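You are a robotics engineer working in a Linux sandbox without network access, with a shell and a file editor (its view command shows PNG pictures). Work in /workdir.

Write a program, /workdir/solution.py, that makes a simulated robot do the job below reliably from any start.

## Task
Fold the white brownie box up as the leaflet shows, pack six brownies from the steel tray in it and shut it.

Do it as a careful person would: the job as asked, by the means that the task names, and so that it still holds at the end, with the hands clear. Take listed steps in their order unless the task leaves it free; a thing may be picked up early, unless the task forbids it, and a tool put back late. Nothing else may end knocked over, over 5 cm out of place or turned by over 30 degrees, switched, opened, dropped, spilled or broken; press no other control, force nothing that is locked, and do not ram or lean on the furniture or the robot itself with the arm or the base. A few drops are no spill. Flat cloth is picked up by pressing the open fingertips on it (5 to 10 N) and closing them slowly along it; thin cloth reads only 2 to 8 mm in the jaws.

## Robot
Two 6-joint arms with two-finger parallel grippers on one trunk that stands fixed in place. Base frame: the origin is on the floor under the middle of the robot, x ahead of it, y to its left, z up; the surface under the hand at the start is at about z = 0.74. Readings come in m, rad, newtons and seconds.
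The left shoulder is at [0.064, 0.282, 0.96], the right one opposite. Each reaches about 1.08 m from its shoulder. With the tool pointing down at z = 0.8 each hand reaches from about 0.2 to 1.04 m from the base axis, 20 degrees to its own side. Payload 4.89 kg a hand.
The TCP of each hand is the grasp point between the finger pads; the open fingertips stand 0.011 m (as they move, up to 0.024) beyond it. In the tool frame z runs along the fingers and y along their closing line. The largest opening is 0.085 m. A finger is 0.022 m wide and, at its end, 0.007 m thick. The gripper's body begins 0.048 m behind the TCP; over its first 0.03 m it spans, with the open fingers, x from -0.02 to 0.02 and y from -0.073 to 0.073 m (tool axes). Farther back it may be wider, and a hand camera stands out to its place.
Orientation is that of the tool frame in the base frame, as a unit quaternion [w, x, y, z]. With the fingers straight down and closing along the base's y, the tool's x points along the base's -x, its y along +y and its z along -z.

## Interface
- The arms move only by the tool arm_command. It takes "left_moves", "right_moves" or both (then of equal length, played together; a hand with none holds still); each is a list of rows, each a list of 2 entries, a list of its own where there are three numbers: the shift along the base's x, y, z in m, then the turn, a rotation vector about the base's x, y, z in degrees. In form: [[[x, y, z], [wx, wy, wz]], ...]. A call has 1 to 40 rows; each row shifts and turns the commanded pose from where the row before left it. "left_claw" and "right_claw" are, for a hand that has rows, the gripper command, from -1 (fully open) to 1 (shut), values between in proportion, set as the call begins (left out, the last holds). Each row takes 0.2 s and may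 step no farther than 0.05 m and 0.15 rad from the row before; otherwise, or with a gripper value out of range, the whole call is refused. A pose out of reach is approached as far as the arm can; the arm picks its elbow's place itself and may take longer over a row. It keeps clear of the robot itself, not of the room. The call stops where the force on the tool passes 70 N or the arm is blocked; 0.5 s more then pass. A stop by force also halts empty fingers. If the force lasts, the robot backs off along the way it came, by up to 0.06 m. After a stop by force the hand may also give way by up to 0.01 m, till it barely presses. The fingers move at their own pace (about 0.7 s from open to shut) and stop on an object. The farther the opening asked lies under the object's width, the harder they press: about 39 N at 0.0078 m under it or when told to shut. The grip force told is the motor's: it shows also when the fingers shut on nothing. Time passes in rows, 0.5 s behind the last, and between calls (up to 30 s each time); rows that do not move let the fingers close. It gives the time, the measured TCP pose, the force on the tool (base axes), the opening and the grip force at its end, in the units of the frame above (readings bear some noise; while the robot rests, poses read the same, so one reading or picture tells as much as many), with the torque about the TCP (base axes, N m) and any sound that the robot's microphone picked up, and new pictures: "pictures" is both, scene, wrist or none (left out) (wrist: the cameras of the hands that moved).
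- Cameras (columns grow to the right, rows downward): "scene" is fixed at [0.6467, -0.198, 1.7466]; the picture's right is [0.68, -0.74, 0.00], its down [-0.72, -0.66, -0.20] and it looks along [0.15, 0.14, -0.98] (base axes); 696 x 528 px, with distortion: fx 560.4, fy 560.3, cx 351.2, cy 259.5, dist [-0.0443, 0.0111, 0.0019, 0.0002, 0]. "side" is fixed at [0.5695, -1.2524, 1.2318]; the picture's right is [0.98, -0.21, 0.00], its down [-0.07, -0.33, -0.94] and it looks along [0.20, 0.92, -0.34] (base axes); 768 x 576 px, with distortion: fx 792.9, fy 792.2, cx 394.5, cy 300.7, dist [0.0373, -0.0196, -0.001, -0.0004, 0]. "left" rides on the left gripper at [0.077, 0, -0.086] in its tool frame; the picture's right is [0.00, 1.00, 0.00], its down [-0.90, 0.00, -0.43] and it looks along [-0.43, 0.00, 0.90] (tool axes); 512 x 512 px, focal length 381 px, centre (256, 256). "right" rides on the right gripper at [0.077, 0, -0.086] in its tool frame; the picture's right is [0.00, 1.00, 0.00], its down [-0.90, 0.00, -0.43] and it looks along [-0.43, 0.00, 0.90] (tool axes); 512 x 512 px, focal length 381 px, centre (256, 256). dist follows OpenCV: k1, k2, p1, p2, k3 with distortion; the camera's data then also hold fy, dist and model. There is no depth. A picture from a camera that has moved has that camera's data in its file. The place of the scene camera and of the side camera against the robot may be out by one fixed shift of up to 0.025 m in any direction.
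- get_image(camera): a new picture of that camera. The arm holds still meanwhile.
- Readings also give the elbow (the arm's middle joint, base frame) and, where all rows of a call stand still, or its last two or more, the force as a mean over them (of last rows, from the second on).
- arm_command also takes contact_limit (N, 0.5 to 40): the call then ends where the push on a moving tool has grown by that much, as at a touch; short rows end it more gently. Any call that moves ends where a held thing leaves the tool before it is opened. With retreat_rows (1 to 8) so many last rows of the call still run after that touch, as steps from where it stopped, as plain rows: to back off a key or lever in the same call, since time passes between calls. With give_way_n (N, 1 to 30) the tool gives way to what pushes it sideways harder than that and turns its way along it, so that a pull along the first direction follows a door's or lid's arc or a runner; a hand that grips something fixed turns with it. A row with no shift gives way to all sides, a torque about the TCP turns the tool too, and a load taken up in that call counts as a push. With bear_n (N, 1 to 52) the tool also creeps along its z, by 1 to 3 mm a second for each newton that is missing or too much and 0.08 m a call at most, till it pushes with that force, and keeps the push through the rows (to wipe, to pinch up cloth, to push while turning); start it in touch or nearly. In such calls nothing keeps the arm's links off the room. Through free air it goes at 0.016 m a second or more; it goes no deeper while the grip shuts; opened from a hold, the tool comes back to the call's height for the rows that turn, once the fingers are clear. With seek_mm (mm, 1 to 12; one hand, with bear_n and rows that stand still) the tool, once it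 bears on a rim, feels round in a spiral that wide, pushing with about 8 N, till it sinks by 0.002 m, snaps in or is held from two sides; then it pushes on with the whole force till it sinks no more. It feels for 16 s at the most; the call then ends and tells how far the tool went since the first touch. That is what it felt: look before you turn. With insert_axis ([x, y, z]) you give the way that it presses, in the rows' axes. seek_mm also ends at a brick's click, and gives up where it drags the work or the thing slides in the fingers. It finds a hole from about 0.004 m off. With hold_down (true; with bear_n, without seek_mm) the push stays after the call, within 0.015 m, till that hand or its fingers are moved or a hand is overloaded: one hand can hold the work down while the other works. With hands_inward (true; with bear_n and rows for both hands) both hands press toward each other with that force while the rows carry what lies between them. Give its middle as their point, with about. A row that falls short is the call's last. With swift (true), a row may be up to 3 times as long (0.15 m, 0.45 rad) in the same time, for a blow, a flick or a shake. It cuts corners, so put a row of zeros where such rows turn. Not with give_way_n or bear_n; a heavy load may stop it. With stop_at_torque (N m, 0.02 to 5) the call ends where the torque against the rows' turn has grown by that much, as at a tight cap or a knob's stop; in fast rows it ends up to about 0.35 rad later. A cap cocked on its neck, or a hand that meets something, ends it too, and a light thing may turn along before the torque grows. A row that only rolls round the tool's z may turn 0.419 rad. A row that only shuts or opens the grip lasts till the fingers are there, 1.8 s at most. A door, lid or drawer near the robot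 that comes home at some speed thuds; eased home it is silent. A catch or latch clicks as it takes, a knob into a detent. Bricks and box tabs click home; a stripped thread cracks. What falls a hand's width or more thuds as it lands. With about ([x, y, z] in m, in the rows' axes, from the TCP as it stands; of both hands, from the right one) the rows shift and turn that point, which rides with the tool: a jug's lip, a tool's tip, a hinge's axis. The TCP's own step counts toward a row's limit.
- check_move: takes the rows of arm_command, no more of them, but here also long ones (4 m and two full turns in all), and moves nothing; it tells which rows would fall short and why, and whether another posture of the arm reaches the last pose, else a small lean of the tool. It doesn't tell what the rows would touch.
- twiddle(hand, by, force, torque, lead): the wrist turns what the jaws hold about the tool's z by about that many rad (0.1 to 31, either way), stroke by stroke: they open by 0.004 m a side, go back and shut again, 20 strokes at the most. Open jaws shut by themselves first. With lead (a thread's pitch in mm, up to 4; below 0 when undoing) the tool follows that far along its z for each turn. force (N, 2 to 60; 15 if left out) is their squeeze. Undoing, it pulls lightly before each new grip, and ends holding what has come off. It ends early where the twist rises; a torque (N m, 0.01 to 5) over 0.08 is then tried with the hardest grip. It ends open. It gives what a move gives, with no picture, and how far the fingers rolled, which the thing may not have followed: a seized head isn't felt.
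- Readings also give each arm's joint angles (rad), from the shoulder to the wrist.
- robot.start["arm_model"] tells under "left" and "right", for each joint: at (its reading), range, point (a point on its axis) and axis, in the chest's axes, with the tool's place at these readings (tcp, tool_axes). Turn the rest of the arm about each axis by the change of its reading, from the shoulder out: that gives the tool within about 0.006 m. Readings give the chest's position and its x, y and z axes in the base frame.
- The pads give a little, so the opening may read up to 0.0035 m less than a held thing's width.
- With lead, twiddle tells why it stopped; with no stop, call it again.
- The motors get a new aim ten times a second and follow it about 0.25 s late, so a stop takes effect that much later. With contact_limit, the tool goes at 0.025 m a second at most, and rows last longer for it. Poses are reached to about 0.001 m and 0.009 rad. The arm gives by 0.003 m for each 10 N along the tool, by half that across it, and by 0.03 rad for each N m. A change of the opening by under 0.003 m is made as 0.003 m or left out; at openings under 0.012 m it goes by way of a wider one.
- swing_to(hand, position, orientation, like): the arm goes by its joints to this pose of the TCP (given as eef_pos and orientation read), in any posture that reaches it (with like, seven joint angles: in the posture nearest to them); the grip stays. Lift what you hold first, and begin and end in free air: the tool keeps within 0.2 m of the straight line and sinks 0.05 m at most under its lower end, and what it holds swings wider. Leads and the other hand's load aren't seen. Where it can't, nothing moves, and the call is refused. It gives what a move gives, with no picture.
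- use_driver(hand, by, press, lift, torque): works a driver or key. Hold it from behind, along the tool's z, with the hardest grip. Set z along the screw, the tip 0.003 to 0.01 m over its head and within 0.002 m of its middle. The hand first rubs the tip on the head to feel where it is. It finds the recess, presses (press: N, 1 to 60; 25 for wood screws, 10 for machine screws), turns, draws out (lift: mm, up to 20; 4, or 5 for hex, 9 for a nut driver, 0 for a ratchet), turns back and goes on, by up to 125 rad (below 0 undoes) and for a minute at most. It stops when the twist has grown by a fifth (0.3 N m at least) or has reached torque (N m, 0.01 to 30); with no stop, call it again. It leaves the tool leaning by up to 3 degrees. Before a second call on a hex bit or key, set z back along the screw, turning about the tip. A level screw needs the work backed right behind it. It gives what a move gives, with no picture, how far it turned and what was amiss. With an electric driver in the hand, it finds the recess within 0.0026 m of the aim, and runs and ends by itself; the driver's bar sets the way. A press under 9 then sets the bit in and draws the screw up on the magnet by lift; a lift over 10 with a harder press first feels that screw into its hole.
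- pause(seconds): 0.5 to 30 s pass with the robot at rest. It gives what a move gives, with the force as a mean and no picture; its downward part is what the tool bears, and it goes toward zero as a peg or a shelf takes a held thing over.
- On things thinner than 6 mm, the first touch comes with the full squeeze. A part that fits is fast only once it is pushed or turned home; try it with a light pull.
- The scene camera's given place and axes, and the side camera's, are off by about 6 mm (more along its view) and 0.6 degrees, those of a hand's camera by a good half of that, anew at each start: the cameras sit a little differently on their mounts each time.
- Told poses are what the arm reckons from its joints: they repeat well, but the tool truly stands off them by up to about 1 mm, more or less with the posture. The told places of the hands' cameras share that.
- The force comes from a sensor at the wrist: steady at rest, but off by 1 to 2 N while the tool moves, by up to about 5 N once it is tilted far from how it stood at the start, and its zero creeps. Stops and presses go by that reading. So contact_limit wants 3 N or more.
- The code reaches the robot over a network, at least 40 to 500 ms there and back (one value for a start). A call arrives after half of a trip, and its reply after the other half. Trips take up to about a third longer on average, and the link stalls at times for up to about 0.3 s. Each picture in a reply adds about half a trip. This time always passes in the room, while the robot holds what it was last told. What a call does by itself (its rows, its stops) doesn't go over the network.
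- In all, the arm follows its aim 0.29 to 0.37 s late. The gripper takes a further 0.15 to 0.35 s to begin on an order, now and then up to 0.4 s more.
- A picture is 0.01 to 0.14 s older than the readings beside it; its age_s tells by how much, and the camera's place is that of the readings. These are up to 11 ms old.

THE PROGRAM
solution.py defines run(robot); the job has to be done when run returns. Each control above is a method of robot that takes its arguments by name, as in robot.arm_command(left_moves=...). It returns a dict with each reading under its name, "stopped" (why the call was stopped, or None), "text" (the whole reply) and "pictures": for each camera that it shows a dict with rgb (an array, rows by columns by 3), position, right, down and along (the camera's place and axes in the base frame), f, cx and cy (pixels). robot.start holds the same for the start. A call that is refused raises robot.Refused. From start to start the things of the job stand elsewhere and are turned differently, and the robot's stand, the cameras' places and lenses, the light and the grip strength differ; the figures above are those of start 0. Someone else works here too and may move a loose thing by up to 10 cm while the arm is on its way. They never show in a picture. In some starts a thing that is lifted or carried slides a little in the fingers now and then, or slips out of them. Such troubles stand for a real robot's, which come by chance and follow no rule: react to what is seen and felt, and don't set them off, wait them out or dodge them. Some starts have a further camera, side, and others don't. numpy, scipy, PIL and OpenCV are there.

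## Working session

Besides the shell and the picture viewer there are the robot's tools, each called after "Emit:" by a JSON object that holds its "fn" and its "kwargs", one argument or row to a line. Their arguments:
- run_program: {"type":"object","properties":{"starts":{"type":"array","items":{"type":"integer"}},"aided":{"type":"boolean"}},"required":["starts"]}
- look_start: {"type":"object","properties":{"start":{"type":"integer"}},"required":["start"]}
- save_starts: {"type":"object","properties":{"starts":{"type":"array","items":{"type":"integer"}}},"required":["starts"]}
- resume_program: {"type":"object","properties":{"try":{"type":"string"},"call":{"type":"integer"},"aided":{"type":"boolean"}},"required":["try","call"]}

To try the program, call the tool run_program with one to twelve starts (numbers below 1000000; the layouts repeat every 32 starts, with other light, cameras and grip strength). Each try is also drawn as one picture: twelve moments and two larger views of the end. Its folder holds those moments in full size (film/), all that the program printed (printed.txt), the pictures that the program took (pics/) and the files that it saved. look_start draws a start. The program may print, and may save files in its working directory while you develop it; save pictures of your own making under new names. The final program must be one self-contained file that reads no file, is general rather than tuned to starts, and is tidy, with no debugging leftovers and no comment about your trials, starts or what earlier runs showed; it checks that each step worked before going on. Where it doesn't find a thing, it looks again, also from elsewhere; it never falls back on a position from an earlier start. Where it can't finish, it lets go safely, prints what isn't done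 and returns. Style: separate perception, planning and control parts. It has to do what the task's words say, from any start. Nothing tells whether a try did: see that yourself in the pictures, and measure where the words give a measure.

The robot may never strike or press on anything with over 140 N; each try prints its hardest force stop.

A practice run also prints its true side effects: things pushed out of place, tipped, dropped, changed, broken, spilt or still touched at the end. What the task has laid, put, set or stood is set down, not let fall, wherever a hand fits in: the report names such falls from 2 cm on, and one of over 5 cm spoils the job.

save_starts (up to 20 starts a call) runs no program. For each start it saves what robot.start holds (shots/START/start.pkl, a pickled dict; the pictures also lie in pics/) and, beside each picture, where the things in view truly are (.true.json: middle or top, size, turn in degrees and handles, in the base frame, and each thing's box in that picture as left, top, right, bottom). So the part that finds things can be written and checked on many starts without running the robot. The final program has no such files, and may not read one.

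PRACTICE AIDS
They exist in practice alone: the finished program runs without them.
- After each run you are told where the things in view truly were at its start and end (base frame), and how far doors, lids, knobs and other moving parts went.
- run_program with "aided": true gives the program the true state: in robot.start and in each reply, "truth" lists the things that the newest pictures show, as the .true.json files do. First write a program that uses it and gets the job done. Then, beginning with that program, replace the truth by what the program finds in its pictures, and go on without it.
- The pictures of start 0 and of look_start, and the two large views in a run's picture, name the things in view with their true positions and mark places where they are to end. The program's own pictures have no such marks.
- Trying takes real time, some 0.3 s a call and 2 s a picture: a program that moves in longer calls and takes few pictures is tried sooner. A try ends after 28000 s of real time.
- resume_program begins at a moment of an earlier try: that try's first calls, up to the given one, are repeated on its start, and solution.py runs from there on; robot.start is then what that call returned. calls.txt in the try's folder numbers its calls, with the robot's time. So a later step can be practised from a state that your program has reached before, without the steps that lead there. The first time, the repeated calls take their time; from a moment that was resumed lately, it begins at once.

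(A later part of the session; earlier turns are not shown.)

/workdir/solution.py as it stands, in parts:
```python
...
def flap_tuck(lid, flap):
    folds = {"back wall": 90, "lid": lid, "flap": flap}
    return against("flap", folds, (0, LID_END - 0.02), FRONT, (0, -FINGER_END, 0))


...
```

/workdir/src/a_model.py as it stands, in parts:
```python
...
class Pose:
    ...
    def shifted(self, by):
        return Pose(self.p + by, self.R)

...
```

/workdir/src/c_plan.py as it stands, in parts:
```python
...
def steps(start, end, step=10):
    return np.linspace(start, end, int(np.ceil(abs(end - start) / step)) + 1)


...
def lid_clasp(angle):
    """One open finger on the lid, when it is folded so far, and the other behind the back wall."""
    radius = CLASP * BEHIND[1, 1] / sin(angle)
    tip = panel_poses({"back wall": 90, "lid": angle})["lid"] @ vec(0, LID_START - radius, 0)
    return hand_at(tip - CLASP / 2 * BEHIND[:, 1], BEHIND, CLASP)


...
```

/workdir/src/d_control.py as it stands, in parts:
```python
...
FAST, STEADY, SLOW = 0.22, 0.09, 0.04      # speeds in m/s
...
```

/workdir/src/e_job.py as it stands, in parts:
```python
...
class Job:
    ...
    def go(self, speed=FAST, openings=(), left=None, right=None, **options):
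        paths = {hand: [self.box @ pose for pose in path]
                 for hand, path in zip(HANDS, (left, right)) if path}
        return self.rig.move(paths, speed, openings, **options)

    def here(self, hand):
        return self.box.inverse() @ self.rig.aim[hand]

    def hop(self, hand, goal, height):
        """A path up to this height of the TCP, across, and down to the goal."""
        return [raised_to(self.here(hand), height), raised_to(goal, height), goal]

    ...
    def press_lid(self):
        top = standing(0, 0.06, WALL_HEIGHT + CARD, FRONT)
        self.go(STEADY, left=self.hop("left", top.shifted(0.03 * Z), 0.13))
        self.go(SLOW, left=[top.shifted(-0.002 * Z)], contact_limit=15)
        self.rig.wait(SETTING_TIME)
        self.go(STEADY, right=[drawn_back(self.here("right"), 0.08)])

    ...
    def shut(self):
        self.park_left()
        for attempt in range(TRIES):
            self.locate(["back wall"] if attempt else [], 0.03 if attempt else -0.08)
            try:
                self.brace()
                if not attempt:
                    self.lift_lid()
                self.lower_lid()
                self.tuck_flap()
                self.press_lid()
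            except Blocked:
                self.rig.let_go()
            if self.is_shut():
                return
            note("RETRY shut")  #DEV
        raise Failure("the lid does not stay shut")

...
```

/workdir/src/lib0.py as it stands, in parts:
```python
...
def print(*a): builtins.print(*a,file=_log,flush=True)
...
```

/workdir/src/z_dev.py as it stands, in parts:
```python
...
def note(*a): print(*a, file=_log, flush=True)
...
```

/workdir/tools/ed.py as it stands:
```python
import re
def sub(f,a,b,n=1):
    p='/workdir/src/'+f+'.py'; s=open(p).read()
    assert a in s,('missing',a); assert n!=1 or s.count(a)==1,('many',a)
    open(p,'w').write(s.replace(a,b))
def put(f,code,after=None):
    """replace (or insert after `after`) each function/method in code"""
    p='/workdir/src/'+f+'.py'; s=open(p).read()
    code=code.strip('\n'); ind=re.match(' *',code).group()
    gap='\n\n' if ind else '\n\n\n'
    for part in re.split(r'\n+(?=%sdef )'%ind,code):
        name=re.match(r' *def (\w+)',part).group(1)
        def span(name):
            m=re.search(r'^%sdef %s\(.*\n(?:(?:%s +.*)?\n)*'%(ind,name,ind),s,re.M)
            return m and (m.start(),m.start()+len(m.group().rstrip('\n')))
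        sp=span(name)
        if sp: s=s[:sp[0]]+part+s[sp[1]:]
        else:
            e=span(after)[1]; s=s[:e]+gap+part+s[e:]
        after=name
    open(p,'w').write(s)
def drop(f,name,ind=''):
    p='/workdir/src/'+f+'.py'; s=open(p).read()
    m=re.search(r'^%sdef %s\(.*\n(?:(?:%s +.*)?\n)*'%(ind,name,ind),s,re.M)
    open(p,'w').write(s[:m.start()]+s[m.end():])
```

```bash
cd /workdir && for r in 069_start4009 069_start3034 067_start2016; do echo "--- $r"; sed -n '/== shut/,$p' runs/$r/log.txt | grep "lower_lid\|tuck_flap\|press_lid" | tail -n +2 | cut -c1-200 | sed 's/ w0.0//g; s/(-0 /(0 /g; s/ -0\b/ 0/g' | head -16; done
```

```text
--- 069_start4009
#383 746s lower_lid R(0 -96 85.2) F(2 -6 1) bw=90 lid=39 fbe=90
#384 748s lower_lid R(0 -97 85.7) F(2 -3 0) w60.9
#385 750s lower_lid R(0 -82 70.0) F(1 -2 2) w60.9 g1.5 nbe=90
#386 751s tuck_flap L(0 164 54.7) F(0 0 -1) lid=63
#387 755s tuck_flap L(0 103 149.7) F(0 0 -1)
#388 757s tuck_flap L(0 90 117.7) F(0 4 0) B(-1 0 0 y0 t0) bw=85 lid=72 lf=94
#389 759s tuck_flap L(-1 95 101.5) F(0 3 1) R(0 -83 63.6) F(2 -4 1) w60.9 g1.1 B(-2 0 0 y0 t0) lid=76
#390 760s tuck_flap L(0 97 88.1) F(0 3 0) R(0 -83 61.0) F(3 -4 1) w60.9 g1.6 B(-1 -1 0 y-1 t0) lid=80
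#391 761s tuck_flap L(0 98 77.9) F(0 2 0) R(0 -83 57.6) F(2 -4 1) w60.9 g0.9 bw=87 lid=83 lf=92
#392 762s tuck_flap L(0 113 80.8) F(0 0 -1) B(-1 0 0 y-1 t0)
#393 765s press_lid L(0 77 108.1) F(0 0 -1)
#394 767s press_lid L(0 76 76.1) F(0 1 0) lf=87
#396 773s press_lid R(0 -136 116.0) F(1 -2 -1) w60.9 lid=92
--- 069_start3034
#348 702s lower_lid R(1 -96 85.5) F(0 -5 3) B(1 2 0 y0 t0) bw=90 lid=40
#349 703s lower_lid R(0 -95 85.4) F(0 -2 1) w60.5
#350 705s lower_lid R(0 -82 70.2) F(0 -2 3) w60.8 g0.7 fbe=90
#351 706s tuck_flap L(0 164 54.2) F(-1 0 0) lid=64
#352 710s tuck_flap L(0 102 148.9) F(-1 1 1)
#353 712s tuck_flap L(0 91 118.0) F(-1 4 2) B(1 1 0 y0 t0) bw=85 lid=72 lf=93
#354 714s tuck_flap L(0 95 101.6) F(-1 4 2) R(0 -83 65.1) F(1 -6 3) w60.8 g1.4 B(1 0 0 y0 t0) lid=77
#355 715s tuck_flap L(0 97 89.8) F(-2 2 2) R(0 -83 61.5) F(0 -4 3) w60.8 g1.9 lid=80
#356 716s tuck_flap L(0 99 76.9) F(-2 2 2) R(0 -83 58.4) F(0 -5 3) w60.8 g1.6 bw=87 lid=84
#357 717s tuck_flap L(0 113 79.6) F(-1 1 0) B(1 1 0 y0 t0)
#358 720s press_lid L(-1 76 108.8) F(-2 1 1)
#359 722s press_lid L(0 76 76.1) F(-2 1 2) lf=87
#361 728s press_lid R(1 -136 117.1) F(0 -1 1) w60.1 lid=92
--- 067_start2016
#338 648s lower_lid R(0 -96 85.4) F(-2 -2 3) B(-1 3 0 y0 t0) bw=90 lid=37 fbe=90
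#339 650s lower_lid R(0 -95 85.1) F(0 0 3) w60.7 g0.8 lid=39
#340 652s lower_lid R(0 -83 69.9) F(-2 1 4) w61.1 g1.0 nbe=90
#341 653s tuck_flap L(0 165 54.8) F(-1 0 -2) lid=62
#342 656s tuck_flap L(0 102 149.3) F(0 1 0)
#343 658s tuck_flap L(0 91 118.0) F(-1 5 0) B(-1 1 0 y0 t0) bw=85 lid=72 lf=93
#344 660s tuck_flap L(0 95 101.2) F(0 4 0) R(0 -83 64.9) F(0 -1 4) w61.1 g1.3 B(0 1 0 y0 t0) lid=77
#345 661s tuck_flap L(0 97 89.5) F(0 4 0) R(0 -82 60.8) F(-2 -2 3) w61.1 g1.6 B(-1 1 0 y0 t0) lid=80
#346 663s tuck_flap L(0 99 77.9) F(-1 3 -1) R(0 -82 57.6) F(-3 0 3) w61.1 g1.2 B(0 1 0 y0 t0) lid=82
#347 664s tuck_flap L(0 113 80.4) F(-1 2 -1)
#348 667s press_lid L(1 78 108.8) F(-2 1 0)
#349 669s press_lid L(0 75 76.1) F(-1 1 0) bw=88 lf=87
#351 675s press_lid R(0 -136 116.6) F(-1 2 1) w60.4 lid=93
```

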